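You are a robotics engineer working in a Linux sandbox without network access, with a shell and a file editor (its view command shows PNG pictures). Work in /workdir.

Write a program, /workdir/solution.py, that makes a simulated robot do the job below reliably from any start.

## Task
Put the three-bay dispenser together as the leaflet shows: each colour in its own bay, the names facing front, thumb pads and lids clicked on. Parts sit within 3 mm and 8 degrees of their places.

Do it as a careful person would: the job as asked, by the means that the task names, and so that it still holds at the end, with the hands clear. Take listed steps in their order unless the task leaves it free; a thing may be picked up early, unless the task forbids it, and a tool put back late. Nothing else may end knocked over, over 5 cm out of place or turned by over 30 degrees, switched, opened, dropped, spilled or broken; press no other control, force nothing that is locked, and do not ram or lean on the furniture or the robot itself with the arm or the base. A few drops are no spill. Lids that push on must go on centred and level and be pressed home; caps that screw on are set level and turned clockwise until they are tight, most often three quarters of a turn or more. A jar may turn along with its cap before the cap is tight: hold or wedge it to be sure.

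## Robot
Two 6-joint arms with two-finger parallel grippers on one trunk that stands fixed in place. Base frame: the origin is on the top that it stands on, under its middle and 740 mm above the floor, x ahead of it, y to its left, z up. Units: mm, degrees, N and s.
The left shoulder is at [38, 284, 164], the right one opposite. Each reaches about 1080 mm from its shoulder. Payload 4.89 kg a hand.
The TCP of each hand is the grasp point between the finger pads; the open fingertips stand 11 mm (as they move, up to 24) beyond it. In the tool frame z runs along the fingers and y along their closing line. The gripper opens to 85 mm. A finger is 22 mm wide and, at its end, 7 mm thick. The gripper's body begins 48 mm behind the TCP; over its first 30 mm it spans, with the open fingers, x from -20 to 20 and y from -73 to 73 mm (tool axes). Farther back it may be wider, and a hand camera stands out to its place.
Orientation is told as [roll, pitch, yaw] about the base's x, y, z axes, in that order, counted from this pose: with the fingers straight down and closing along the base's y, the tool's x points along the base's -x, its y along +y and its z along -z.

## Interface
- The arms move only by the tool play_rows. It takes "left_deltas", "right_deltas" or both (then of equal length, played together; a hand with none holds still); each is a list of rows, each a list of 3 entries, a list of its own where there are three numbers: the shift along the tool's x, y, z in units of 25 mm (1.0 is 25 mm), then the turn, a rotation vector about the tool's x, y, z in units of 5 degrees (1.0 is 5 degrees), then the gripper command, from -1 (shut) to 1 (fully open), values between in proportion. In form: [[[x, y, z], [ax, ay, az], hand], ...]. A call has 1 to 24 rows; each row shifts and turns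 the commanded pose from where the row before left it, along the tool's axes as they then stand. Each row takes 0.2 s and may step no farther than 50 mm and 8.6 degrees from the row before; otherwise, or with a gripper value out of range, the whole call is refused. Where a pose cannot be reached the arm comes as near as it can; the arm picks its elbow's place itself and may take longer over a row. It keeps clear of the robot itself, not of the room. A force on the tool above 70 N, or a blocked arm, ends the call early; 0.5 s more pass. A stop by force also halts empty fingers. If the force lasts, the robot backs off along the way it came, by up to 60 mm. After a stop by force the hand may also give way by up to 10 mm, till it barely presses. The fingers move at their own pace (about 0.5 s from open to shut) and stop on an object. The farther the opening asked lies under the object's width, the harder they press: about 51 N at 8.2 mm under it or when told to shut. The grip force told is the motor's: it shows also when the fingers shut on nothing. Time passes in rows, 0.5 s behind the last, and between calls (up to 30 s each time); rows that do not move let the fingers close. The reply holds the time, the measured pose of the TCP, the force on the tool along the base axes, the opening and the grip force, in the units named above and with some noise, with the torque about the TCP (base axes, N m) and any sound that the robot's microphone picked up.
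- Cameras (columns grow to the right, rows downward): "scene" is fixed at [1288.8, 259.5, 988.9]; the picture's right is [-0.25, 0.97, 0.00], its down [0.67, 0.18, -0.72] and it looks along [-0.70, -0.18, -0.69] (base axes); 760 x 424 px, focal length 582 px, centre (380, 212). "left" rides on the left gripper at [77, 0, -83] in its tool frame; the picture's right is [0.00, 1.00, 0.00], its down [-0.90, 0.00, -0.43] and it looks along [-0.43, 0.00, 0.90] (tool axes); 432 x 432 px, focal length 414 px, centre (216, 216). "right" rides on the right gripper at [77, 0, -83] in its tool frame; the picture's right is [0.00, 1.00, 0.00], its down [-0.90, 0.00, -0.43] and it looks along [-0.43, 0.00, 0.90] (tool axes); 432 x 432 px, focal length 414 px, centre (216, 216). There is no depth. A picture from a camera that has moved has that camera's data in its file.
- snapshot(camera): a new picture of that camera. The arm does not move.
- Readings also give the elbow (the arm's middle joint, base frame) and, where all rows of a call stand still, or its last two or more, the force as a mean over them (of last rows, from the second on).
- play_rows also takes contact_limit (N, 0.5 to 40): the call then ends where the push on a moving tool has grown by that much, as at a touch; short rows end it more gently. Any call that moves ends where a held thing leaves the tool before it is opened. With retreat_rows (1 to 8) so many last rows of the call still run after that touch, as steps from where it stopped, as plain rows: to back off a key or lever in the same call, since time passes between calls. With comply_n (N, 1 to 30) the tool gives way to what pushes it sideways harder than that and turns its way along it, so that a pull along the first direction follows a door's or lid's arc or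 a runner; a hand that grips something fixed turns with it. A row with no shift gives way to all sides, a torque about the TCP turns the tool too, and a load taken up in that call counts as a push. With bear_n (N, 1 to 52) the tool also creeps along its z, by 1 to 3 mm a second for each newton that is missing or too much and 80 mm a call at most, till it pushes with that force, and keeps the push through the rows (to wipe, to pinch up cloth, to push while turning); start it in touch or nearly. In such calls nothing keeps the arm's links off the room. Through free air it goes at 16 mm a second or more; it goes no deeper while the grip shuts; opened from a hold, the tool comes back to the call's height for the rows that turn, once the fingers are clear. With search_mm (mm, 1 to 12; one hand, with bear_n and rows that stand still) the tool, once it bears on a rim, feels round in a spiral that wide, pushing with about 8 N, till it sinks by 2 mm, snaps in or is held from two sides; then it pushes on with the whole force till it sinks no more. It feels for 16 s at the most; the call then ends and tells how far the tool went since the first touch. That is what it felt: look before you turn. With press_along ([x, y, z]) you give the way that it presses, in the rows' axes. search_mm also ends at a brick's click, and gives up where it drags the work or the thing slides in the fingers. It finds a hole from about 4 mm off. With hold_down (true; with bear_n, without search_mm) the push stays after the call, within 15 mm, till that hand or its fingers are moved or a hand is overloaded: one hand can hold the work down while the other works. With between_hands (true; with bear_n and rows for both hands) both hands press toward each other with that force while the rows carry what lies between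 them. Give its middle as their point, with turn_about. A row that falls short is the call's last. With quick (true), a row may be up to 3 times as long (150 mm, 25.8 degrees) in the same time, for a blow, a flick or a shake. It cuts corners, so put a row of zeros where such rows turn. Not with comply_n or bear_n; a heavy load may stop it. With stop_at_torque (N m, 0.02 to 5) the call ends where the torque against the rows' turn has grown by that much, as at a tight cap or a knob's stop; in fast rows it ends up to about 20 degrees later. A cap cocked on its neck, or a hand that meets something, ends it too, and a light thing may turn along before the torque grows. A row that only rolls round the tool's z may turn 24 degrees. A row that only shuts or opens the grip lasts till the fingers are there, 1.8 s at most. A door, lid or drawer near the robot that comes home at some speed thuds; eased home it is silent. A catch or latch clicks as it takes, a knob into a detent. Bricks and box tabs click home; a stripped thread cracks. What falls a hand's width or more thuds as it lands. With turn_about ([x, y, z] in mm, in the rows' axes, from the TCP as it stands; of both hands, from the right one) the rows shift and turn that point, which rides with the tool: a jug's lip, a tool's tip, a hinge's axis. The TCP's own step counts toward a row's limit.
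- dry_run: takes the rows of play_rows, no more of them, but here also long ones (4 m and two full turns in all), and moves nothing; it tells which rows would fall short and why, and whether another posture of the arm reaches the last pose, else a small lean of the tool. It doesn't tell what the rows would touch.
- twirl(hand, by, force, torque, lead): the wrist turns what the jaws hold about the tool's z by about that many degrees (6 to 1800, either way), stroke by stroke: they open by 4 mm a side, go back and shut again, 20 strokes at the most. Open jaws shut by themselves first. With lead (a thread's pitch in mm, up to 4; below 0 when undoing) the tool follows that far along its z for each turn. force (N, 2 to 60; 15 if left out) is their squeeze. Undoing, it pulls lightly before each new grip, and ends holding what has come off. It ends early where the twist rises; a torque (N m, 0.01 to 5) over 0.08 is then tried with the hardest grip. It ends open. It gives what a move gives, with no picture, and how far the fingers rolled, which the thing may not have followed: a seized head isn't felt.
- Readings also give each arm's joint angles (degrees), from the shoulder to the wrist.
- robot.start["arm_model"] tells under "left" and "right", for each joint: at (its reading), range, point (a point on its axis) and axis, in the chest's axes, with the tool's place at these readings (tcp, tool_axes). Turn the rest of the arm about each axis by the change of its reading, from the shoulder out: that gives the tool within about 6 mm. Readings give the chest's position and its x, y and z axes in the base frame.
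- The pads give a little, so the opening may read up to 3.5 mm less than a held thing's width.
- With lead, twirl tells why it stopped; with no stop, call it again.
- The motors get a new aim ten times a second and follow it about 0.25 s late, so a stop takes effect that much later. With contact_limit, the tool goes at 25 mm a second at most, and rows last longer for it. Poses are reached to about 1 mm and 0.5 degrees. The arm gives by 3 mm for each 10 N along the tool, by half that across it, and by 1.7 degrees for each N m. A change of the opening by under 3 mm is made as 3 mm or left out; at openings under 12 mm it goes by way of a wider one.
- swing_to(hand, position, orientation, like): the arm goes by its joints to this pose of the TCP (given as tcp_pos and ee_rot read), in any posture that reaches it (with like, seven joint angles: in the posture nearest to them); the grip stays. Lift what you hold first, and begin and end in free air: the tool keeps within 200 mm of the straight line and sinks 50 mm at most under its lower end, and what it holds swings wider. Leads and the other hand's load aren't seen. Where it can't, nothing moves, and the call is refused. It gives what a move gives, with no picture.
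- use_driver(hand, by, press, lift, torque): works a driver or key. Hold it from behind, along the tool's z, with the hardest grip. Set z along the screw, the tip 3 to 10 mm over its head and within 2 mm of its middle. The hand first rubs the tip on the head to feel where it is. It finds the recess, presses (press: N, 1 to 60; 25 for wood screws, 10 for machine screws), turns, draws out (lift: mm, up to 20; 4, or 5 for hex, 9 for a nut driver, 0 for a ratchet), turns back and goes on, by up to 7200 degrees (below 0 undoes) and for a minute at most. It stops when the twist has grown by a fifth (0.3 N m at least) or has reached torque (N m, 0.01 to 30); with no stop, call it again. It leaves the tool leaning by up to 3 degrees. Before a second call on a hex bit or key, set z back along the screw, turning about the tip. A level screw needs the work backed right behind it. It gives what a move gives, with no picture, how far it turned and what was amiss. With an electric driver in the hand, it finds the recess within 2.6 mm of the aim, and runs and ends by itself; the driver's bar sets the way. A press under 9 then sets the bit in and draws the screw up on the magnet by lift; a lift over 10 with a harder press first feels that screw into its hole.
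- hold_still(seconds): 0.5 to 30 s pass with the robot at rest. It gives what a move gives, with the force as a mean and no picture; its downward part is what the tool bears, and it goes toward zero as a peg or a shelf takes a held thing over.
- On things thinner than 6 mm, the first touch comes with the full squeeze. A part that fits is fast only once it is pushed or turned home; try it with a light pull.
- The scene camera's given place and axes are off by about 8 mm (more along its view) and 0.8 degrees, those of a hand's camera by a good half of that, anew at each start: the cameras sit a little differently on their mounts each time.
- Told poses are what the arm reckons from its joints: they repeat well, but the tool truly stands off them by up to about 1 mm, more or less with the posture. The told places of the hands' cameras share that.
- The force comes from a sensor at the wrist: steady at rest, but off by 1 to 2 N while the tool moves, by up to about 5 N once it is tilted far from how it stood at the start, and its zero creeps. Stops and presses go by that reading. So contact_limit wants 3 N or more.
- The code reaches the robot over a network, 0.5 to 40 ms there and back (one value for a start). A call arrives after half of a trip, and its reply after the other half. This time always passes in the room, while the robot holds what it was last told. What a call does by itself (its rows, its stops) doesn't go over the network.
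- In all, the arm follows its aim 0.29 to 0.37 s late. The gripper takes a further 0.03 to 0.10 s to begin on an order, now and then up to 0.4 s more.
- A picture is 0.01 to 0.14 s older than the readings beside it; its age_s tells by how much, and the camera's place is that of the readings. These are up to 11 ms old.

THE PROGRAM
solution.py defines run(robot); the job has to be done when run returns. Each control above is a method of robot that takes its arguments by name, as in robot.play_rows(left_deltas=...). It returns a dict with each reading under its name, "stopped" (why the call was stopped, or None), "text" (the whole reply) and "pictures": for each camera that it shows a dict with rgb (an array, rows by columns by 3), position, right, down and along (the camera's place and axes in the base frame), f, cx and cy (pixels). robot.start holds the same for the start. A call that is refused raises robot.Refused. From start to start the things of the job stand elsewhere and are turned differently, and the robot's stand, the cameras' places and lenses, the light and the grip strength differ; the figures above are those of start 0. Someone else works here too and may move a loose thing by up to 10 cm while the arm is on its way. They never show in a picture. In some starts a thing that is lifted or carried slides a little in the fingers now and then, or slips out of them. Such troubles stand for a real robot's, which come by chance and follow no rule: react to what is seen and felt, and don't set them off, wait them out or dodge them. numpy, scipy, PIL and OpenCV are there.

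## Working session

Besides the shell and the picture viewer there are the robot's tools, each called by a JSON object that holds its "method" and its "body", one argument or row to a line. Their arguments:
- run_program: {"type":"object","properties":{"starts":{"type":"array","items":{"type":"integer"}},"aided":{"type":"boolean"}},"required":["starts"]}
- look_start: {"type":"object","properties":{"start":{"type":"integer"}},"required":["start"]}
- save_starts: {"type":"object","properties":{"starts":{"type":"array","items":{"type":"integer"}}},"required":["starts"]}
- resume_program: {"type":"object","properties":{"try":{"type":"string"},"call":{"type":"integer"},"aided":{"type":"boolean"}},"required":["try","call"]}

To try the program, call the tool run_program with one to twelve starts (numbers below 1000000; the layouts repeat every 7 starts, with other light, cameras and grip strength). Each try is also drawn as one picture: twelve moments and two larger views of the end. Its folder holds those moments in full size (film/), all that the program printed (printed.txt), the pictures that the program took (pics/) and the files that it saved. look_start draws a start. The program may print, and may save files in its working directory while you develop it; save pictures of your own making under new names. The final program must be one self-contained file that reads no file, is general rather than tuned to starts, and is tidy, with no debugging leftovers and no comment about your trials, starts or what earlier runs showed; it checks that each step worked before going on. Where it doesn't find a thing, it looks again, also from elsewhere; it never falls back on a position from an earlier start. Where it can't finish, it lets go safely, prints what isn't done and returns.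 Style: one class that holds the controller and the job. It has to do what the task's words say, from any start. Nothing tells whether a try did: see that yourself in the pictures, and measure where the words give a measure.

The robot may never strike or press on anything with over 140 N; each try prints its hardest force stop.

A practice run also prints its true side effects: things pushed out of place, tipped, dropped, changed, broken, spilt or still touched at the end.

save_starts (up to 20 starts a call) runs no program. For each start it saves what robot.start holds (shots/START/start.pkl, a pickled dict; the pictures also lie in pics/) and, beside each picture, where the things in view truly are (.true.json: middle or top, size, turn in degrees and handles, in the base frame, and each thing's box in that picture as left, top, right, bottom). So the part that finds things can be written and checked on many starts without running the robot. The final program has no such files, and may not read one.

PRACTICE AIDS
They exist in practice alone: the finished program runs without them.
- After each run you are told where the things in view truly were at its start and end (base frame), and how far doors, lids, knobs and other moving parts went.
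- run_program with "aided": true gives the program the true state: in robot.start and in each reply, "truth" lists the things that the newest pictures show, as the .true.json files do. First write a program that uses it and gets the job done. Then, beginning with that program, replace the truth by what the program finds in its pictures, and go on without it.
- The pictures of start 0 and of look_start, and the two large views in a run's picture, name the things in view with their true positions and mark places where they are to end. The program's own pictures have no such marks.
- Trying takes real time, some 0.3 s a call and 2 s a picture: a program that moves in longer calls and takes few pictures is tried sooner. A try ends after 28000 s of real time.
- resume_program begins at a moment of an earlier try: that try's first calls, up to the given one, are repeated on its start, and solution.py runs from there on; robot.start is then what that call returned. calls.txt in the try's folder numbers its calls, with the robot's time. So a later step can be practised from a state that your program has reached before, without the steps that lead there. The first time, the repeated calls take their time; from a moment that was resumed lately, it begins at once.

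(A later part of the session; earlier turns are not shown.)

{"method": "run_program", "body": {
  "starts": [14,15,16,17,18,19,20,21,22,23,24,25],
  "aided": true
}}

```text
start 14: the program ran to its end; ended at 632 s after 556 calls; force stops 0; side effects: none; picture: runs/016_start14/film.png
truly, at the start (base frame, mm): dispenser frame middle [324.0, 20.0, 56.0], turned 55.0 degrees; dispenser pump middle [76.0, -207.0, 37.0], turned 48.0 degrees; shampoo chamber middle [601.0, 297.0, 54.0], turned 45.0 degrees; dispenser pump middle [119.0, -159.0, 37.0], turned 48.0 degrees; rinse chamber middle [474.0, 170.0, 54.0], turned 45.0 degrees; dispenser pump middle [163.0, -111.0, 37.0], turned 48.0 degrees; gel chamber middle [537.0, 233.0, 54.0], turned 45.0 degrees; chamber lid middle [544.0, 99.0, 17.0], turned 45.0 degrees; yellow thumb pad middle [197.0, -230.0, 13.0], turned 48.0 degrees; chamber lid middle [608.0, 163.0, 17.0], turned 45.0 degrees; pink thumb pad middle [241.0, -181.0, 13.0], turned 48.0 degrees; chamber lid middle [672.0, 226.0, 17.0], turned 45.0 degrees; teal thumb pad middle [153.0, -278.0, 13.0], turned 48.0 degrees; dispenser tray middle [573.0, 198.0, 6.0], turned 45.0 degrees; dispenser leaflet middle [189.0, 244.0, 133.0], turned 56.0 degrees
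truly, at the end (base frame, mm): dispenser frame middle [324.0, 20.0, 56.0], turned 55.0 degrees; shampoo chamber middle [272.0, -30.0, 142.0], turned 55.0 degrees; rinse chamber middle [313.0, 28.0, 142.0], turned 55.0 degrees; gel chamber middle [353.0, 85.0, 142.0], turned 54.0 degrees; chamber lid middle [272.0, -30.0, 198.0], turned 55.0 degrees; yellow thumb pad middle [316.0, -59.0, 85.0], turned 133.0 degrees; chamber lid middle [313.0, 28.0, 198.0], turned 55.0 degrees; pink thumb pad middle [356.0, -2.0, 85.0], turned 131.0 degrees; chamber lid middle [353.0, 85.0, 198.0], turned 54.0 degrees; teal thumb pad middle [396.0, 55.0, 85.0], turned 132.0 degrees
The dispenser is put together.
t 632.1 calls 556 pics 85 cpu 61

start 15: the program ran to its end; ended at 662 s after 576 calls; force stops 0; side effects: none; picture: runs/016_start15/film.png
truly, at the start (base frame, mm): dispenser frame middle [333.0, -14.0, 56.0], turned 36.0 degrees; dispenser pump middle [65.0, -211.0, 37.0], turned 51.0 degrees; shampoo chamber middle [601.0, 297.0, 54.0], turned 45.0 degrees; dispenser pump middle [106.0, -161.0, 37.0], turned 51.0 degrees; rinse chamber middle [474.0, 170.0, 54.0], turned 45.0 degrees; dispenser pump middle [147.0, -110.0, 37.0], turned 51.0 degrees; gel chamber middle [537.0, 233.0, 54.0], turned 45.0 degrees; chamber lid middle [544.0, 99.0, 17.0], turned 45.0 degrees; yellow thumb pad middle [188.0, -227.0, 13.0], turned 51.0 degrees; chamber lid middle [608.0, 163.0, 17.0], turned 45.0 degrees; pink thumb pad middle [229.0, -176.0, 13.0], turned 51.0 degrees; chamber lid middle [672.0, 226.0, 17.0], turned 45.0 degrees; teal thumb pad middle [146.0, -277.0, 13.0], turned 51.0 degrees; dispenser tray middle [573.0, 198.0, 6.0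], turned 45.0 degrees; dispenser leaflet middle [207.0, 257.0, 133.0], turned 44.0 degrees
truly, at the end (base frame, mm): dispenser frame middle [333.0, -14.0, 56.0], turned 36.0 degrees; shampoo chamber middle [270.0, -45.0, 142.0], turned 35.0 degrees; rinse chamber middle [327.0, -4.0, 142.0], turned 37.0 degrees; gel chamber middle [383.0, 38.0, 142.0], turned 36.0 degrees; chamber lid middle [270.0, -45.0, 198.0], turned 35.0 degrees; yellow thumb pad middle [300.0, -87.0, 85.0], turned 117.0 degrees; chamber lid middle [327.0, -4.0, 198.0], turned 37.0 degrees; pink thumb pad middle [357.0, -46.0, 85.0], turned -36.0 degrees; chamber lid middle [383.0, 38.0, 198.0], turned 36.0 degrees; teal thumb pad middle [413.0, -4.0, 85.0], turned 114.0 degrees
The dispenser is put together.
t 661.7 calls 576 pics 84 cpu 63

start 16: the program ran to its end; ended at 701 s after 578 calls; force stops 0; side effects: none; picture: runs/016_start16/film.png
truly, at the start (base frame, mm): dispenser frame middle [337.0, 8.0, 56.0], turned 24.0 degrees; dispenser pump middle [57.0, -184.0, 37.0], turned 37.0 degrees; shampoo chamber middle [608.0, 287.0, 54.0], turned 46.0 degrees; dispenser pump middle [109.0, -145.0, 37.0], turned 37.0 degrees; rinse chamber middle [481.0, 159.0, 54.0], turned 46.0 degrees; dispenser pump middle [161.0, -106.0, 37.0], turned 37.0 degrees; gel chamber middle [544.0, 223.0, 54.0], turned 46.0 degrees; chamber lid middle [553.0, 89.0, 17.0], turned 46.0 degrees; yellow thumb pad middle [173.0, -229.0, 13.0], turned 37.0 degrees; chamber lid middle [616.0, 153.0, 17.0], turned 46.0 degrees; pink thumb pad middle [224.0, -190.0, 13.0], turned 37.0 degrees; chamber lid middle [679.0, 217.0, 17.0], turned 46.0 degrees; teal thumb pad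 middle [121.0, -268.0, 13.0], turned 37.0 degrees; dispenser leaflet middle [177.0, 245.0, 133.0], turned 38.0 degrees; dispenser tray middle [580.0, 188.0, 6.0], turned 46.0 degrees
truly, at the end (base frame, mm): dispenser frame middle [378.0, -70.0, 56.0], turned 29.0 degrees; shampoo chamber middle [310.0, -93.0, 142.0], turned 29.0 degrees; rinse chamber middle [373.0, -60.0, 142.0], turned 29.0 degrees; gel chamber middle [433.0, -26.0, 142.0], turned 29.0 degrees; chamber lid middle [310.0, -93.0, 198.0], turned 28.0 degrees; yellow thumb pad middle [336.0, -139.0, 85.0], turned 98.0 degrees; chamber lid middle [373.0, -60.0, 198.0], turned 29.0 degrees; pink thumb pad middle [397.0, -105.0, 85.0], turned -54.0 degrees; chamber lid middle [433.0, -26.0, 198.0], turned 29.0 degrees; teal thumb pad middle [458.0, -71.0, 85.0], turned 97.0 degrees
The dispenser is put together.
t 701.1 calls 578 pics 93 cpu 73

start 17: the program ran to its end; ended at 603 s after 517 calls; force stops 0; side effects: none; picture: runs/016_start17/film.png
truly, at the start (base frame, mm): dispenser frame middle [371.0, 73.0, 56.0], turned 49.0 degrees; dispenser pump middle [107.0, -164.0, 37.0], turned 56.0 degrees; shampoo chamber middle [591.0, 382.0, 54.0], turned 44.0 degrees; dispenser pump middle [144.0, -111.0, 37.0], turned 56.0 degrees; rinse chamber middle [461.0, 258.0, 54.0], turned 44.0 degrees; dispenser pump middle [180.0, -57.0, 37.0], turned 56.0 degrees; gel chamber middle [526.0, 320.0, 54.0], turned 44.0 degrees; chamber lid middle [531.0, 186.0, 17.0], turned 44.0 degrees; yellow thumb pad middle [231.0, -170.0, 13.0], turned 56.0 degrees; chamber lid middle [596.0, 248.0, 17.0], turned 44.0 degrees; pink thumb pad middle [267.0, -116.0, 13.0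], turned 56.0 degrees; chamber lid middle [661.0, 310.0, 17.0], turned 44.0 degrees; teal thumb pad middle [194.0, -223.0, 13.0], turned 56.0 degrees; dispenser tray middle [561.0, 284.0, 6.0], turned 44.0 degrees; dispenser leaflet middle [201.0, 248.0, 133.0], turned 56.0 degrees
truly, at the end (base frame, mm): 
[275] Looking again: the pad slipped out of the fingers.
[354] Looking again: there is no way to take the pad.
[384] Looking again: there is no way to take the pad.
[426] Looking again: the pad could not be made out where it was expected.
[472] Looking again: the pad could not be made out where it was expected.
[494] Looking again: the pad could not be made out where it was expected.
[512] Looking again: there is no place from which to look at the pad.
[543] Looking again: the pad could not be made out where it was expected.
[594] Looking again: the pad could not be made out where it was expected.
Not done: the pad of bay 2, the chamber of bay 1, the chamber of bay 2, the chamber of bay 3, the lid of bay 1, the lid of bay 2, the lid of bay 3
t 602.5 calls 517 pics 96 cpu 96

start 18: the program ran to its end; ended at 720 s after 602 calls; force stops 0; side effects: none; picture: runs/016_start18/film.png
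truly, at the start (base frame, mm): dispenser frame middle [311.0, 72.0, 56.0], turned 44.0 degrees; dispenser pump middle [65.0, -128.0, 37.0], turned 45.0 degrees; shampoo chamber middle [616.0, 356.0, 54.0], turned 45.0 degrees; dispenser pump middle [111.0, -82.0, 37.0], turned 45.0 degrees; rinse chamber middle [489.0, 227.0, 54.0], turned 45.0 degrees; dispenser pump middle [157.0, -37.0, 37.0], turned 45.0 degrees; gel chamber middle [552.0, 291.0, 54.0], turned 45.0 degrees; chamber lid middle [560.0, 157.0, 17.0], turned 45.0 degrees; yellow thumb pad middle [185.0, -157.0, 13.0], turned 45.0 degrees; chamber lid middle [624.0, 221.0, 17.0], turned 45.0 degrees; pink thumb pad middle [231.0, -111.0, 13.0], turned 45.0 degrees; chamber lid middle [687.0, 285.0, 17.0], turned 45.0 degrees; teal thumb pad middle [138.0, -203.0, 13.0], turned 45.0 degrees; dispenser leaflet middle [240.0, 300.0, 133.0], turned 56.0 degrees; dispenser tray middle [588.0, 256.0, 6.0], turned 45.0 degrees
truly, at the end (base frame, mm): dispenser frame middle [397.0, 41.0, 56.0], turned 40.0 degrees; shampoo chamber middle [336.0, 5.0, 142.0], turned 40.0 degrees; rinse chamber middle [389.0, 50.0, 142.0], turned 40.0 degrees; gel chamber middle [443.0, 96.0, 142.0], turned 40.0 degrees; chamber lid middle [336.0, 5.0, 198.0], turned 40.0 degrees; yellow thumb pad middle [370.0, -35.0, 85.0], turned 78.0 degrees; chamber lid middle [389.0, 50.0, 198.0], turned 40.0 degrees; pink thumb pad middle [423.0, 11.0, 85.0], turned 54.0 degrees; chamber lid middle [443.0, 96.0, 198.0], turned 40.0 degrees; teal thumb pad middle [476.0, 56.0, 85.0], turned 82.0 degrees
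The dispenser is put together.
t 720.2 calls 602 pics 92 cpu 70

start 19: the program ran to its end; ended at 790 s after 667 calls; force stops 0; side effects: none; picture: runs/016_start19/film.png
truly, at the start (base frame, mm): dispenser frame middle [350.0, 49.0, 56.0], turned 57.0 degrees; dispenser pump middle [70.0, -138.0, 37.0], turned 45.0 degrees; shampoo chamber middle [601.0, 368.0, 54.0], turned 45.0 degrees; dispenser pump middle [116.0, -92.0, 37.0], turned 45.0 degrees; rinse chamber middle [474.0, 240.0, 54.0], turned 45.0 degrees; dispenser pump middle [162.0, -46.0, 37.0], turned 45.0 degrees; gel chamber middle [537.0, 304.0, 54.0], turned 45.0 degrees; chamber lid middle [544.0, 170.0, 17.0], turned 45.0 degrees; yellow thumb pad middle [190.0, -166.0, 13.0], turned 45.0 degrees; chamber lid middle [608.0, 233.0, 17.0], turned 45.0 degrees; pink thumb pad middle [236.0, -120.0, 13.0], turned 45.0 degrees; chamber lid middle [672.0, 297.0, 17.0], turned 45.0 degrees; teal thumb pad middle [144.0, -212.0, 13.0], turned 45.0 degrees; dispenser leaflet middle [146.0, 238.0, 133.0], turned 53.0 degrees; dispenser tray middle [573.0, 269.0, 6.0], turned 45.0 degrees
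truly, at the end (base frame, mm): dispenser frame middle [350.0, 49.0, 56.0], turned 57.0 degrees; shampoo chamber middle [301.0, -3.0, 142.0], turned 57.0 degrees; rinse chamber middle [340.0, 55.0, 142.0], turned 58.0 degrees; gel chamber middle [377.0, 114.0, 142.0], turned 57.0 degrees; chamber lid middle [340.0, 55.0, 198.0], turned 58.0 degrees; yellow thumb pad middle [345.0, -32.0, 85.0], turned -20.0 degrees; chamber lid middle [377.0, 114.0, 198.0], turned 57.0 degrees; pink thumb pad middle [383.0, 27.0, 85.0], turned 42.0 degrees; chamber lid middle [301.0, -3.0, 198.0], turned 57.0 degrees; teal thumb pad middle [421.0, 86.0, 85.0], turned -48.0 degrees
[420] Looking again: the chamber slipped out of the fingers.
[636] Looking again: the lid could not be made out where it was expected.
The dispenser is put together.
t 790.1 calls 667 pics 101 cpu 90

start 20: the program ran to its end; ended at 602 s after 548 calls; force stops 0; side effects: none; picture: runs/016_start20/film.png
truly, at the start (base frame, mm): dispenser frame middle [343.0, -14.0, 56.0], turned 45.0 degrees; dispenser pump middle [62.0, -175.0, 37.0], turned 37.0 degrees; shampoo chamber middle [601.0, 297.0, 54.0], turned 45.0 degrees; dispenser pump middle [114.0, -136.0, 37.0], turned 37.0 degrees; rinse chamber middle [474.0, 170.0, 54.0], turned 45.0 degrees; dispenser pump middle [166.0, -96.0, 37.0], turned 37.0 degrees; gel chamber middle [537.0, 233.0, 54.0], turned 45.0 degrees; chamber lid middle [544.0, 99.0, 17.0], turned 45.0 degrees; yellow thumb pad middle [177.0, -219.0, 13.0], turned 37.0 degrees; chamber lid middle [608.0, 163.0, 17.0], turned 45.0 degrees; pink thumb pad middle [229.0, -180.0, 13.0], turned 37.0 degrees; chamber lid middle [672.0, 226.0,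 17.0], turned 45.0 degrees; teal thumb pad middle [125.0, -258.0, 13.0], turned 37.0 degrees; dispenser tray middle [573.0, 198.0, 6.0], turned 45.0 degrees; dispenser leaflet middle [181.0, 237.0, 133.0], turned 51.0 degrees
truly, at the end (base frame, mm): dispenser frame middle [344.0, -14.0, 56.0], turned 45.0 degrees; shampoo chamber middle [286.0, -56.0, 142.0], turned 44.0 degrees; rinse chamber middle [335.0, -6.0, 142.0], turned 45.0 degrees; gel chamber middle [384.0, 43.0, 142.0], turned 45.0 degrees; chamber lid middle [286.0, -56.0, 198.0], turned 44.0 degrees; yellow thumb pad middle [322.0, -92.0, 85.0], turned 113.0 degrees; chamber lid middle [335.0, -6.0, 198.0], turned 45.0 degrees; pink thumb pad middle [371.0, -42.0, 85.0], turned -42.0 degrees; chamber lid middle [384.0, 43.0, 198.0], turned 45.0 degrees; teal thumb pad middle [421.0, 7.0, 85.0], turned -69.0 degrees
The dispenser is put together.
t 602.3 calls 548 pics 83 cpu 61

start 21: the program ran to its end; ended at 644 s after 591 calls; force stops 0; side effects: none; picture: runs/016_start21/film.png
truly, at the start (base frame, mm): dispenser frame middle [324.0, 20.0, 56.0], turned 55.0 degrees; dispenser pump middle [76.0, -207.0, 37.0], turned 48.0 degrees; shampoo chamber middle [601.0, 297.0, 54.0], turned 45.0 degrees; dispenser pump middle [119.0, -159.0, 37.0], turned 48.0 degrees; rinse chamber middle [474.0, 170.0, 54.0], turned 45.0 degrees; dispenser pump middle [163.0, -111.0, 37.0], turned 48.0 degrees; gel chamber middle [537.0, 233.0, 54.0], turned 45.0 degrees; chamber lid middle [544.0, 99.0, 17.0], turned 45.0 degrees; yellow thumb pad middle [197.0, -230.0, 13.0], turned 48.0 degrees; chamber lid middle [608.0, 163.0, 17.0], turned 45.0 degrees; pink thumb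 pad middle [241.0, -181.0, 13.0], turned 48.0 degrees; chamber lid middle [672.0, 226.0, 17.0], turned 45.0 degrees; teal thumb pad middle [153.0, -278.0, 13.0], turned 48.0 degrees; dispenser tray middle [573.0, 198.0, 6.0], turned 45.0 degrees; dispenser leaflet middle [189.0, 244.0, 133.0], turned 56.0 degrees
truly, at the end (base frame, mm): dispenser frame middle [324.0, 20.0, 56.0], turned 55.0 degrees; shampoo chamber middle [274.0, -31.0, 142.0], turned 55.0 degrees; rinse chamber middle [314.0, 28.0, 142.0], turned 55.0 degrees; gel chamber middle [354.0, 85.0, 142.0], turned 55.0 degrees; chamber lid middle [274.0, -31.0, 198.0], turned 55.0 degrees; yellow thumb pad middle [316.0, -59.0, 85.0], turned -19.0 degrees; chamber lid middle [314.0, 28.0, 198.0], turned 55.0 degrees; pink thumb pad middle [356.0, -2.0, 85.0], turned 131.0 degrees; chamber lid middle [354.0, 85.0, 198.0], turned 55.0 degrees; teal thumb pad middle [396.0, 55.0, 85.0], turned 132.0 degrees
The dispenser is put together.
t 643.6 calls 591 pics 85 cpu 59

start 22: the program ran to its end; ended at 694 s after 580 calls; force stops 0; side effects: none; picture: runs/016_start22/film.png
truly, at the start (base frame, mm): dispenser frame middle [333.0, -14.0, 56.0], turned 36.0 degrees; dispenser pump middle [65.0, -211.0, 37.0], turned 51.0 degrees; shampoo chamber middle [601.0, 297.0, 54.0], turned 45.0 degrees; dispenser pump middle [106.0, -161.0, 37.0], turned 51.0 degrees; rinse chamber middle [474.0, 170.0, 54.0], turned 45.0 degrees; dispenser pump middle [147.0, -110.0, 37.0], turned 51.0 degrees; gel chamber middle [537.0, 233.0, 54.0], turned 45.0 degrees; chamber lid middle [544.0, 99.0, 17.0], turned 45.0 degrees; yellow thumb pad middle [188.0, -227.0, 13.0], turned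 51.0 degrees; chamber lid middle [608.0, 163.0, 17.0], turned 45.0 degrees; pink thumb pad middle [229.0, -176.0, 13.0], turned 51.0 degrees; chamber lid middle [672.0, 226.0, 17.0], turned 45.0 degrees; teal thumb pad middle [146.0, -277.0, 13.0], turned 51.0 degrees; dispenser tray middle [573.0, 198.0, 6.0], turned 45.0 degrees; dispenser leaflet middle [207.0, 257.0, 133.0], turned 44.0 degrees
truly, at the end (base frame, mm): dispenser frame middle [333.0, -14.0, 56.0], turned 36.0 degrees; shampoo chamber middle [270.0, -45.0, 142.0], turned 35.0 degrees; rinse chamber middle [326.0, -5.0, 142.0], turned 36.0 degrees; gel chamber middle [382.0, 38.0, 142.0], turned 37.0 degrees; chamber lid middle [326.0, -5.0, 198.0], turned 36.0 degrees; yellow thumb pad middle [300.0, -87.0, 85.0], turned 119.0 degrees; chamber lid middle [382.0, 38.0, 198.0], turned 37.0 degrees; pink thumb pad middle [357.0, -46.0, 85.0], turned -28.0 degrees; chamber lid middle [270.0, -45.0, 198.0], turned 35.0 degrees; teal thumb pad middle [413.0, -4.0, 85.0], turned 118.0 degrees
[537] Looking again: the lid is no longer where it was.
The dispenser is put together.
t 694.0 calls 580 pics 90 cpu 66

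start 23: the program ran to its end; ended at 700 s after 603 calls; force stops 0; side effects: none; picture: runs/016_start23/film.png
truly, at the start (base frame, mm): dispenser frame middle [337.0, 8.0, 56.0], turned 24.0 degrees; dispenser pump middle [57.0, -184.0, 37.0], turned 37.0 degrees; shampoo chamber middle [608.0, 287.0, 54.0], turned 46.0 degrees; dispenser pump middle [109.0, -145.0, 37.0], turned 37.0 degrees; rinse chamber middle [481.0, 159.0, 54.0], turned 46.0 degrees; dispenser pump middle [161.0, -106.0, 37.0], turned 37.0 degrees; gel chamber middle [544.0, 223.0, 54.0], turned 46.0 degrees; chamber lid middle [553.0, 89.0, 17.0], turned 46.0 degrees; yellow thumb pad middle [173.0, -229.0, 13.0], turned 37.0 degrees; chamber lid middle [616.0, 153.0, 17.0], turned 46.0 degrees; pink thumb pad middle [224.0, -190.0, 13.0], turned 37.0 degrees; chamber lid middle [679.0, 217.0, 17.0], turned 46.0 degrees; teal thumb pad middle [121.0, -268.0, 13.0], turned 37.0 degrees; dispenser leaflet middle [177.0, 245.0, 133.0], turned 38.0 degrees; dispenser tray middle [580.0, 188.0, 6.0], turned 46.0 degrees
truly, at the end (base frame, mm): dispenser frame middle [337.0, 8.0, 56.0], turned 24.0 degrees; shampoo chamber middle [269.0, -10.0, 142.0], turned 24.0 degrees; rinse chamber middle [333.0, 20.0, 142.0], turned 23.0 degrees; gel chamber middle [396.0, 49.0, 142.0], turned 24.0 degrees; chamber lid middle [269.0, -10.0, 198.0], turned 24.0 degrees; yellow thumb pad middle [290.0, -57.0, 85.0], turned 85.0 degrees; chamber lid middle [333.0, 20.0, 198.0], turned 23.0 degrees; pink thumb pad middle [354.0, -28.0, 85.0], turned 89.0 degrees; chamber lid middle [396.0, 49.0, 198.0], turned 24.0 degrees; teal thumb pad middle [418.0, 1.0, 85.0],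 turned 90.0 degrees
The dispenser is put together.
t 699.7 calls 603 pics 87 cpu 65

start 24: the program ran to its end; ended at 732 s after 588 calls; force stops 0; side effects: dp pad shampoo on the floor; picture: runs/016_start24/film.png
truly, at the start (base frame, mm): dispenser frame middle [371.0, 73.0, 56.0], turned 49.0 degrees; dispenser pump middle [107.0, -164.0, 37.0], turned 56.0 degrees; shampoo chamber middle [591.0, 382.0, 54.0], turned 44.0 degrees; dispenser pump middle [144.0, -111.0, 37.0], turned 56.0 degrees; rinse chamber middle [461.0, 258.0, 54.0], turned 44.0 degrees; dispenser pump middle [180.0, -57.0, 37.0], turned 56.0 degrees; gel chamber middle [526.0, 320.0, 54.0], turned 44.0 degrees; chamber lid middle [531.0, 186.0, 17.0], turned 44.0 degrees; yellow thumb pad middle [231.0, -170.0, 13.0], turned 56.0 degrees; chamber lid middle [596.0, 248.0, 17.0], turned 44.0 degrees; pink thumb pad middle [267.0, -116.0, 13.0], turned 56.0 degrees; chamber lid middle [661.0, 310.0, 17.0], turned 44.0 degrees; teal thumb pad middle [194.0, -223.0, 13.0], turned 56.0 degrees; dispenser tray middle [561.0, 284.0, 6.0], turned 44.0 degrees; dispenser leaflet middle [201.0, 248.0, 133.0], turned 56.0 degrees
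truly, at the end (base frame, mm): 
[249] Looking again: the pad slipped out of the fingers.
[416] Looking again: the pad could not be made out where it was expected.
[475] Looking again: the pad could not be made out where it was expected.
[515] Looking again: the pad could not be made out where it was expected.
[545] Looking again: the pad could not be made out where it was expected.
[589] Looking again: the pad could not be made out where it was expected.
[620] Looking again: the pad could not be made out where it was expected.
[666] Looking again: there is no place from which to look at the pad.
[723] Looking again: the pad could not be made out where it was expected.
Not done: the pad of bay 1, the chamber of bay 1, the chamber of bay 2, the chamber of bay 3, the lid of bay 1, the lid of bay 2, the lid of bay 3
t 731.5 calls 588 pics 103 cpu 148

start 25: the program ran to its end; ended at 658 s after 597 calls; force stops 0; side effects: none; picture: runs/016_start25/film.png
truly, at the start (base frame, mm): dispenser frame middle [311.0, 72.0, 56.0], turned 44.0 degrees; dispenser pump middle [65.0, -128.0, 37.0], turned 45.0 degrees; shampoo chamber middle [616.0, 356.0, 54.0], turned 45.0 degrees; dispenser pump middle [111.0, -82.0, 37.0], turned 45.0 degrees; rinse chamber middle [489.0, 227.0, 54.0], turned 45.0 degrees; dispenser pump middle [157.0, -37.0, 37.0], turned 45.0 degrees; gel chamber middle [552.0, 291.0, 54.0], turned 45.0 degrees; chamber lid middle [560.0, 157.0, 17.0], turned 45.0 degrees; yellow thumb pad middle [185.0, -157.0, 13.0], turned 45.0 degrees; chamber lid middle [624.0, 221.0, 17.0], turned 45.0 degrees; pink thumb pad middle [231.0, -111.0, 13.0], turned 45.0 degrees; chamber lid middle [687.0, 285.0, 17.0], turned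 45.0 degrees; teal thumb pad middle [138.0, -203.0, 13.0], turned 45.0 degrees; dispenser tray middle [588.0, 256.0, 6.0], turned 45.0 degrees; dispenser leaflet middle [240.0, 300.0, 133.0], turned 56.0 degrees
truly, at the end (base frame, mm): dispenser frame middle [311.0, 72.0, 56.0], turned 44.0 degrees; shampoo chamber middle [252.0, 32.0, 142.0], turned 43.0 degrees; rinse chamber middle [303.0, 80.0, 142.0], turned 44.0 degrees; gel chamber middle [353.0, 129.0, 142.0], turned 43.0 degrees; chamber lid middle [252.0, 32.0, 198.0], turned 43.0 degrees; yellow thumb pad middle [288.0, -5.0, 85.0], turned 86.0 degrees; chamber lid middle [303.0, 80.0, 198.0], turned 44.0 degrees; pink thumb pad middle [339.0, 43.0, 85.0], turned 61.0 degrees; chamber lid middle [353.0, 129.0, 198.0], turned 43.0 degrees; teal thumb pad middle [389.0, 92.0, 85.0], turned 84.0 degrees
The dispenser is put together.
t 657.6 calls 597 pics 86 cpu 67
```

```bash
cd /workdir && for r in 016_start17 016_start24; do grep -n -m1 -B12 -A22 "SETBACK" runs/$r/log.txt | grep -v "  chamber\|   lid" | cut -c1-210; echo; done; grep -m1 -B5 SETBACK runs/016_start19/log.txt | cut -c1-200
```

```text
87- 250.2 #208   follow[32] pad True 31/38 moved [-0.8 -0.  -0.1] [ 0.   0.  -0.1] at [353.4  -5.5  85.1] err [-0.6  0.5  0.1] lean 0.1/0 yaw 48.5/106.0
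88- 250.2 #208 ===== pad 1 cpu 38
89- 253.1 #212   look[33] pad heading -30 elev 52
90- 253.1 #212   rank 2 best 28 rival -1 sup [0.8] at [ 267.  -115.7   12.3] err [-0.   0.3 -0.7] lean 0.0/0 yaw 0.3/56.0
91- 257.6 #216   look[34] pad heading 60 elev 66
92- 257.6 #216   rank 2 best 60 rival 0 sup [0.9 0.9] at [ 266.4 -115.7   12.7] err [-0.6  0.3 -0.3] lean 0.0/0 yaw 0.1/56.0
93- 257.6 #216  examined pad pink ['34/40', '35/38'] at [ 266.4 -115.7   12.7] err [-0.6  0.3 -0.3] lean 0.0/0 yaw 0.1/56.0
94- 257.6 #218  plan grasps 12 ('w', 30, 'tilt', 0, 'skew', 0, 'yaw -60 -> -42', 'lean 0', '[400.5  46.2  76.5]')
95- 263.9 #222   follow[35] pad True 30/38 moved [0.8 0.3 0. ] [0.  0.  0.2] at [ 267.2 -115.4   12.7] err [ 0.2  0.6 -0.3] lean 0.0/0 yaw 0.3/56.0
96- 269.2 #227   follow[36] pad True 30/40 moved [ 0.3 -0.2 -0. ] [0.  0.  0.1] at [ 267.6 -115.5   12.6] err [ 0.6  0.5 -0.4] lean 0.0/0 yaw 0.4/56.0
97- 272.2 #229  picked pad w 29.6 hold [-0.1  0.  27.4]
98- 274.2 #231    ! play_rows stopped in row 7 (right hand): the held thing left the tool; the commanded pose is now the measured one None [-0.7, 0.8, 0.3]
99: 275.2 #232 SETBACK RuntimeError('the pad slipped out of the fingers') ['insert', 'travel', 'glide', 'glide', 'play', 'play', 'feel_grip']
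100- 286.9 #246 frame True (['0/0', '16/16'], 'at [371.3  72.2  56. ] lean 0.0 yaw 48.3', ('yellow', 'pink', 'teal'), (array([-3.1,  0.4,  2.1]), array([ 0.1, -0.5,  0.2])))
101- 286.9 #246 parts True 3 leaflet [280.3 194.4]
108- 286.9 #246     pad pink 1.00 ['36/38', '38/38', '0/0'] at [314.7 -65.4  11.5] lean 0.0 yaw 0.1
109- 286.9 #246     pad teal 1.00 ['30/30', '0/0', '0/0'] at [ 194.1 -225.3   11.5] lean 0.0 yaw 0.0
110- 286.9 #246 ===== pad 2 cpu 41
111- 291.9 #250   look[40] pad heading 59 elev 80
112- 291.9 #250   rank 2 best 36 rival 11 sup [1.] at [ 192.8 -223.3   12.5] lean 0.0 yaw 0.2
113- 297.8 #254   look[41] pad heading -89 elev 52
114- 297.8 #254   rank 2 best 76 rival 22 sup [1. 1.] at [ 193.4 -223.3   12.6] lean 0.0 yaw -0.4
115- 297.8 #254  examined pad teal ['38/38', '39/40'] at [ 193.4 -223.3   12.6] lean 0.0 yaw -0.4
116- 297.8 #256  plan grasps 12 ('w', 30, 'tilt', -10, 'skew', 0, 'yaw -120 -> -42', 'lean 0', '[447.1  98.4  76.5]')
117- 301.9 #260   follow[42] pad True 40/40 moved [ 0.9 -0.2 -0. ] [0.  0.  0.1] at [ 194.3 -223.5   12.6] lean 0.0 yaw -0.4
118- 307.1 #265   follow[43] pad True 35/40 moved [-0.  -0.3 -0.1] [ 0.  -0.  -0.2] at [ 194.3 -223.8   12.5] lean 0.0 yaw -0.6
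119- 311.2 #268  picked pad w 29.9 hold [ 2.5  0.  29. ]
120- 315.5 #272   follow[44] pad True 27/40 moved [ 0.2 -0.  -0.5] [ 0.9 -0.6 -0. ] at [468.7  79.2 109.7] lean 1.0 yaw 78.3
121- 315.5 #272   follow[44] frame True 41/44 moved [-0.1  1.  -0. ] [ 0.  -0.  -0.2] at [371.1  73.3  56. ] lean 0.0 yaw 48.1

67- 210.7 #175 ===== pad 0 cpu 35
68- 214.6 #179   look[26] pad heading -61 elev 52
69- 214.6 #179   rank 2 best 38 rival 9 sup [1.] at [ 231.  -170.3   12.2] err [-0.  -0.3 -0.8] lean 0.0/0 yaw 0.2/56.0
70- 222.8 #184   look[27] pad heading 151 elev 52
71- 222.8 #184   rank 2 best 76 rival 26 sup [1. 1.] at [ 230.5 -170.2   12.8] err [-0.5 -0.2 -0.2] lean 0.0/0 yaw 0.6/56.0
72- 222.8 #184  examined pad yellow ['38/40', '40/40'] at [ 230.5 -170.2   12.8] err [-0.5 -0.2 -0.2] lean 0.0/0 yaw 0.6/56.0
73- 222.8 #186  plan grasps 12 ('w', 30, 'tilt', -10, 'skew', 0, 'yaw -89 -> -42', 'lean 0', '[353.7  -5.8  76.5]')
74- 233.1 #191   follow[28] pad True 36/40 moved [ 0.6  0.4 -0. ] [ 0.  0. -0.] at [ 231.1 -169.7   12.8] err [ 0.1  0.3 -0.2] lean 0.0/0 yaw 0.6/56.0
75- 238.7 #196   follow[29] pad True 30/40 moved [ 0.3  0.2 -0.2] [ 0.  0. -0.] at [ 231.4 -169.5   12.5] err [ 0.4  0.5 -0.5] lean 0.0/0 yaw 0.6/56.0
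76- 245.1 #201  picked pad w 29.3 hold [ 2.8  0.  28.9]
77- 247.7 #203    ! play_rows stopped in row 10 (right hand): the held thing left the tool; the commanded pose is now the measured one None [-0.2, -0.9, -0.1]
78- 248.7 #204    ! hold_still  thud, thud [0.0, -0.6, 0.3]
79: 248.7 #204 SETBACK RuntimeError('the pad slipped out of the fingers') ['insert', 'travel', 'glide', 'glide', 'play', 'play', 'feel_grip']
80- 260.4 #218 frame True (['0/0', '0/0'], 'at [371.   72.5  56. ] lean 0.0 yaw 48.3', ('yellow', 'pink', 'teal'), (array([-1.5, -0.7, -1. ]), array([-0.1, -0.8, -0.3])))
81- 260.4 #218 parts True 3 leaflet [282.3 192.8]
88- 260.4 #218     pad pink 1.00 ['38/38', '35/38', '0/0'] at [ 268.3 -118.4   11.5] lean 0.0 yaw -0.1
89- 260.4 #218     pad teal 1.00 ['30/30', '0/0', '0/0'] at [ 194.2 -225.9   11.5] lean 0.0 yaw -0.0
90- 260.4 #218     pad yellow 0.68 ['0/0', '25/31', '0/0'] at [216.3 164.3 100. ] lean 90.0 yaw 45.9
91- 260.4 #218 ===== pad 1 cpu 42
92- 268.9 #222   look[33] pad heading 60 elev 67
93- 268.9 #222   rank 2 best 38 rival 13 sup [1.] at [ 266.4 -115.9   12.4] lean 0.0 yaw 2.2
94- 273.5 #226   look[34] pad heading -27 elev 52
95- 273.5 #226   rank 2 best 74 rival 20 sup [1.  0.9] at [ 266.6 -115.8   12.7] lean 0.0 yaw 5.6
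96- 273.5 #226  examined pad pink ['38/38', '39/40'] at [ 266.6 -115.8   12.7] lean 0.0 yaw 5.6
97- 273.5 #228  plan grasps 12 ('w', 30, 'tilt', 0, 'skew', 0, 'yaw -54 -> -42', 'lean 0', '[400.3  46.5  76.5]')
98- 277.6 #232   follow[35] pad True 33/38 moved [0.9 0.5 0. ] [0. 0. 0.] at [ 267.6 -115.3   12.7] lean 0.0 yaw 5.6
99- 283.1 #237   follow[36] pad True 33/40 moved [ 0.3  0.2 -0.1] [ 0.  -0.   0.1] at [ 267.8 -115.2   12.6] lean 0.0 yaw 5.7
100- 289.5 #242  picked pad w 29.5 hold [-0.   0.  27.1]
101- 293.1 #246   follow[37] pad True 28/40 moved [ 0.4 -0.3 -0.7] [ 0.5  0.2 -0. ] at [421.5  26.6 109.9] lean 0.2 yaw 18.2

 398.5 #343  plan grasps 1 ('w', 50.5, 'tilt', -20, 'skew', 0, 'yaw 45 -> 57', 'lean 0', '[302.4  -3.5  92. ]')
 403.8 #347   follow[49] chamber True 84/85 moved [-0.1  0.8 -0. ] [-0.   0.  -0.2] at [601.2 368.3  54.6] err [0.2 0.3 0.6] lean 0.0/0 yaw 44.6/45.0
 409.9 #352   follow[50] chamber True 62/67 moved [ 0.2  0.2 -0. ] [-0.   0.   0.2] at [601.4 368.4  54.5] err [0.4 0.4 0.5] lean 0.0/0 yaw 44.8/45.0
 416.8 #357  picked chamber w 49.9 hold [29.7  0.  91.1]
 418.5 #359    ! play_rows stopped in row 6 (right hand): the held thing left the tool; the commanded pose is now the measured one None [-1.6, -0.1, -0.5]
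 419.5 #360 SETBACK RuntimeError('the chamber slipped out of the fingers') ['insert', 'travel', 'glide', 'glide', 'play', 'play', 'feel_grip']
```

```bash
cd /workdir && sed -n 128,190p runs/016_start17/log.txt | grep -v "  chamber\|   lid" | cut -c1-190; grep -c "err" runs/016_start19/log.txt; tail -3 runs/016_start19/log.txt | cut -c1-200
```

```text
 337.5 #295   push 60 -> -1.0 click True 0.2:1(-1,-0) 0.1:4(-1,-1) -0.0:10(-0,-0) -0.1:15(-1,-1) -1.0:18(-2,-3) -0.9:1(-0,0) xy [ 0.2 -0.7]
 340.1 #298   follow[46] frame True 147/159 moved [-0.2 -0.1  0. ] [ 0.  -0.   0.1] at [371.   72.8  56. ] lean 0.0 yaw 48.5
 340.1 #298   follow[46] pad True 33/38 moved [-1.   0.1 -0. ] [ 0.   0.  -0.1] at [446.1  99.5  85.3] lean 0.0 yaw 77.9
 340.1 #298 ===== pad 1 cpu 44
 344.2 #302   look[47] pad heading 30 elev 52
 344.2 #302   rank 2 best 63 rival 40 sup [1.] at [313.7 -64.3  10.6] lean 180.0 yaw -157.3
 348.4 #306   look[48] pad heading 112 elev 52
 348.4 #306   rank 2 best 126 rival 80 sup [1. 1.] at [314.2 -64.    7.4] lean 180.0 yaw -153.2
 348.4 #306  examined pad pink ['38/38', '38/38'] at [314.2 -64.    7.4] lean 180.0 yaw -153.2
 348.4 #306  plan grasps 12 None
 354.1 #309  plan grasps 12 None
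 354.1 #309  plan grasps 0 None
 354.1 #309  plan grasps 48 None
 354.1 #309  plan awkward_grasps 0 None
 354.1 #309  plan awkward_grasps 48 None
 354.1 #309 SETBACK RuntimeError('there is no way to take the pad') ['turn_over']
 366.3 #321 frame True (['27/35', '31/40'], 'at [371.   72.8  56. ] lean 0.0 yaw 48.5', ('yellow', 'pink', 'teal'), (array([-3.1,  0.4,  2.1]), array([ 0.1, -0.5,  0.2])))
 366.3 #321 parts True 3 leaflet [280.3 194.4]
 366.3 #321     pad pink 0.75 ['26/38', '38/38', '0/0'] at [314.2 -64.    7.4] lean 180.0 yaw -153.2
 366.3 #321 ===== pad 1 cpu 49
 371.6 #325   look[52] pad heading 58 elev 66
 371.6 #325   rank 2 best 63 rival 38 sup [1.] at [314.2 -64.1   7.4] lean 180.0 yaw -113.0
 378.1 #329   look[53] pad heading -113 elev 80
 378.1 #329   rank 2 best 126 rival 76 sup [1. 1.] at [314.7 -64.2   9.5] lean 180.0 yaw -113.8
 378.1 #329  examined pad pink ['26/38', '35/38'] at [314.7 -64.2   9.5] lean 180.0 yaw -113.8
 378.1 #329  plan grasps 12 None
 383.9 #332  plan grasps 12 None
 383.9 #332  plan grasps 0 None
 383.9 #332  plan grasps 48 None
 383.9 #332  plan awkward_grasps 0 None
 383.9 #332  plan awkward_grasps 48 None
 383.9 #332 SETBACK RuntimeError('there is no way to take the pad') ['turn_over']
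 396.2 #344 frame True (['22/42', '43/68'], 'at [371.   72.8  56. ] lean 0.0 yaw 48.5', ('yellow', 'pink', 'teal'), (array([-3.1,  0.4,  2.1]), array([ 0.1, -0.5,  0.2])))
 396.2 #344 parts True 3 leaflet [280.3 194.4]
 396.2 #344     pad pink 0.61 ['0/0', '17/19', '0/34'] at [434.1 187.3  93.5] lean 0.0 yaw -0.3
 396.2 #344 ===== pad 1 cpu 55
 401.5 #348   look[57] pad heading 120 elev 52
 401.5 #348   rank 4 best 8 rival 6 sup [0.3] at [443.  248.4  93.4] lean 180.0 yaw 95.3
 401.5 #348   rank 9 best 20 rival 18 sup [0.7] at [453.8 207.6  98.6] lean 89.9 yaw -156.2
 406.5 #352   look[58] pad heading -158 elev 80
 406.5 #352   rank 4 best 65 rival 16 sup [0.  0.6] at [460.2 236.5  95. ] lean 180.0 yaw -6.4
 406.5 #352   rank 9 best 65 rival 19 sup [0.  0.6] at [460.2 236.5  95. ] lean 180.0 yaw -6.4
 416.4 #357   look[59] pad heading -37 elev 52
 416.4 #357   rank 5 best 33 rival 25 sup [0.  0.6 0.7] at [453.9 235.2  94.4] lean 87.6 yaw -133.7
 416.4 #357   rank 10 best 33 rival 27 sup [0.  0.6 0.7] at [453.9 235.2  94.4] lean 87.6 yaw -133.7
 426.1 #362   look[60] pad heading 167 elev 52
 426.1 #362   rank 6 best 100 rival 84 sup [0.  0.2 0.5 0.1] at [458.7 238.6  94.6] lean 180.0 yaw 51.3
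 426.1 #362   rank 11 best 100 rival 84 sup [0.  0.2 0.5 0.1] at [458.7 238.6  94.6] lean 180.0 yaw 51.4
 426.1 #362  examined pad pink ['0/0', '7/9', '15/15', '4/6'] at [458.7 238.6  94.6] lean 180.0 yaw 51.4
 426.1 #362 SETBACK RuntimeError('the pad could not be made out where it was expected') ['examine', 'examine']
 443.9 #380 frame True (['62/178', '181/197', '46/108', '68/104'], 'at [371.   72.8  56. ] lean 0.0 yaw 48.5', ('yellow', 'pink', 'teal'), (array([-3.1,  0.4,  2.1]), array([ 0.1, -0.5,  0.2
151
 773.9 #656   follow[98] lid True 67/67 moved [0.2 0.6 0.4] [-0.1  0.2 -0.1] at [301.1  -2.6 197.9] err [ 0.1  0.4 -0.1] lean 0.2/0 yaw 56.6/57.0
 778.4 #660   look[99] frame heading 117 elev 66
 782.7 #664   look[100] frame heading 177 elev 52
```

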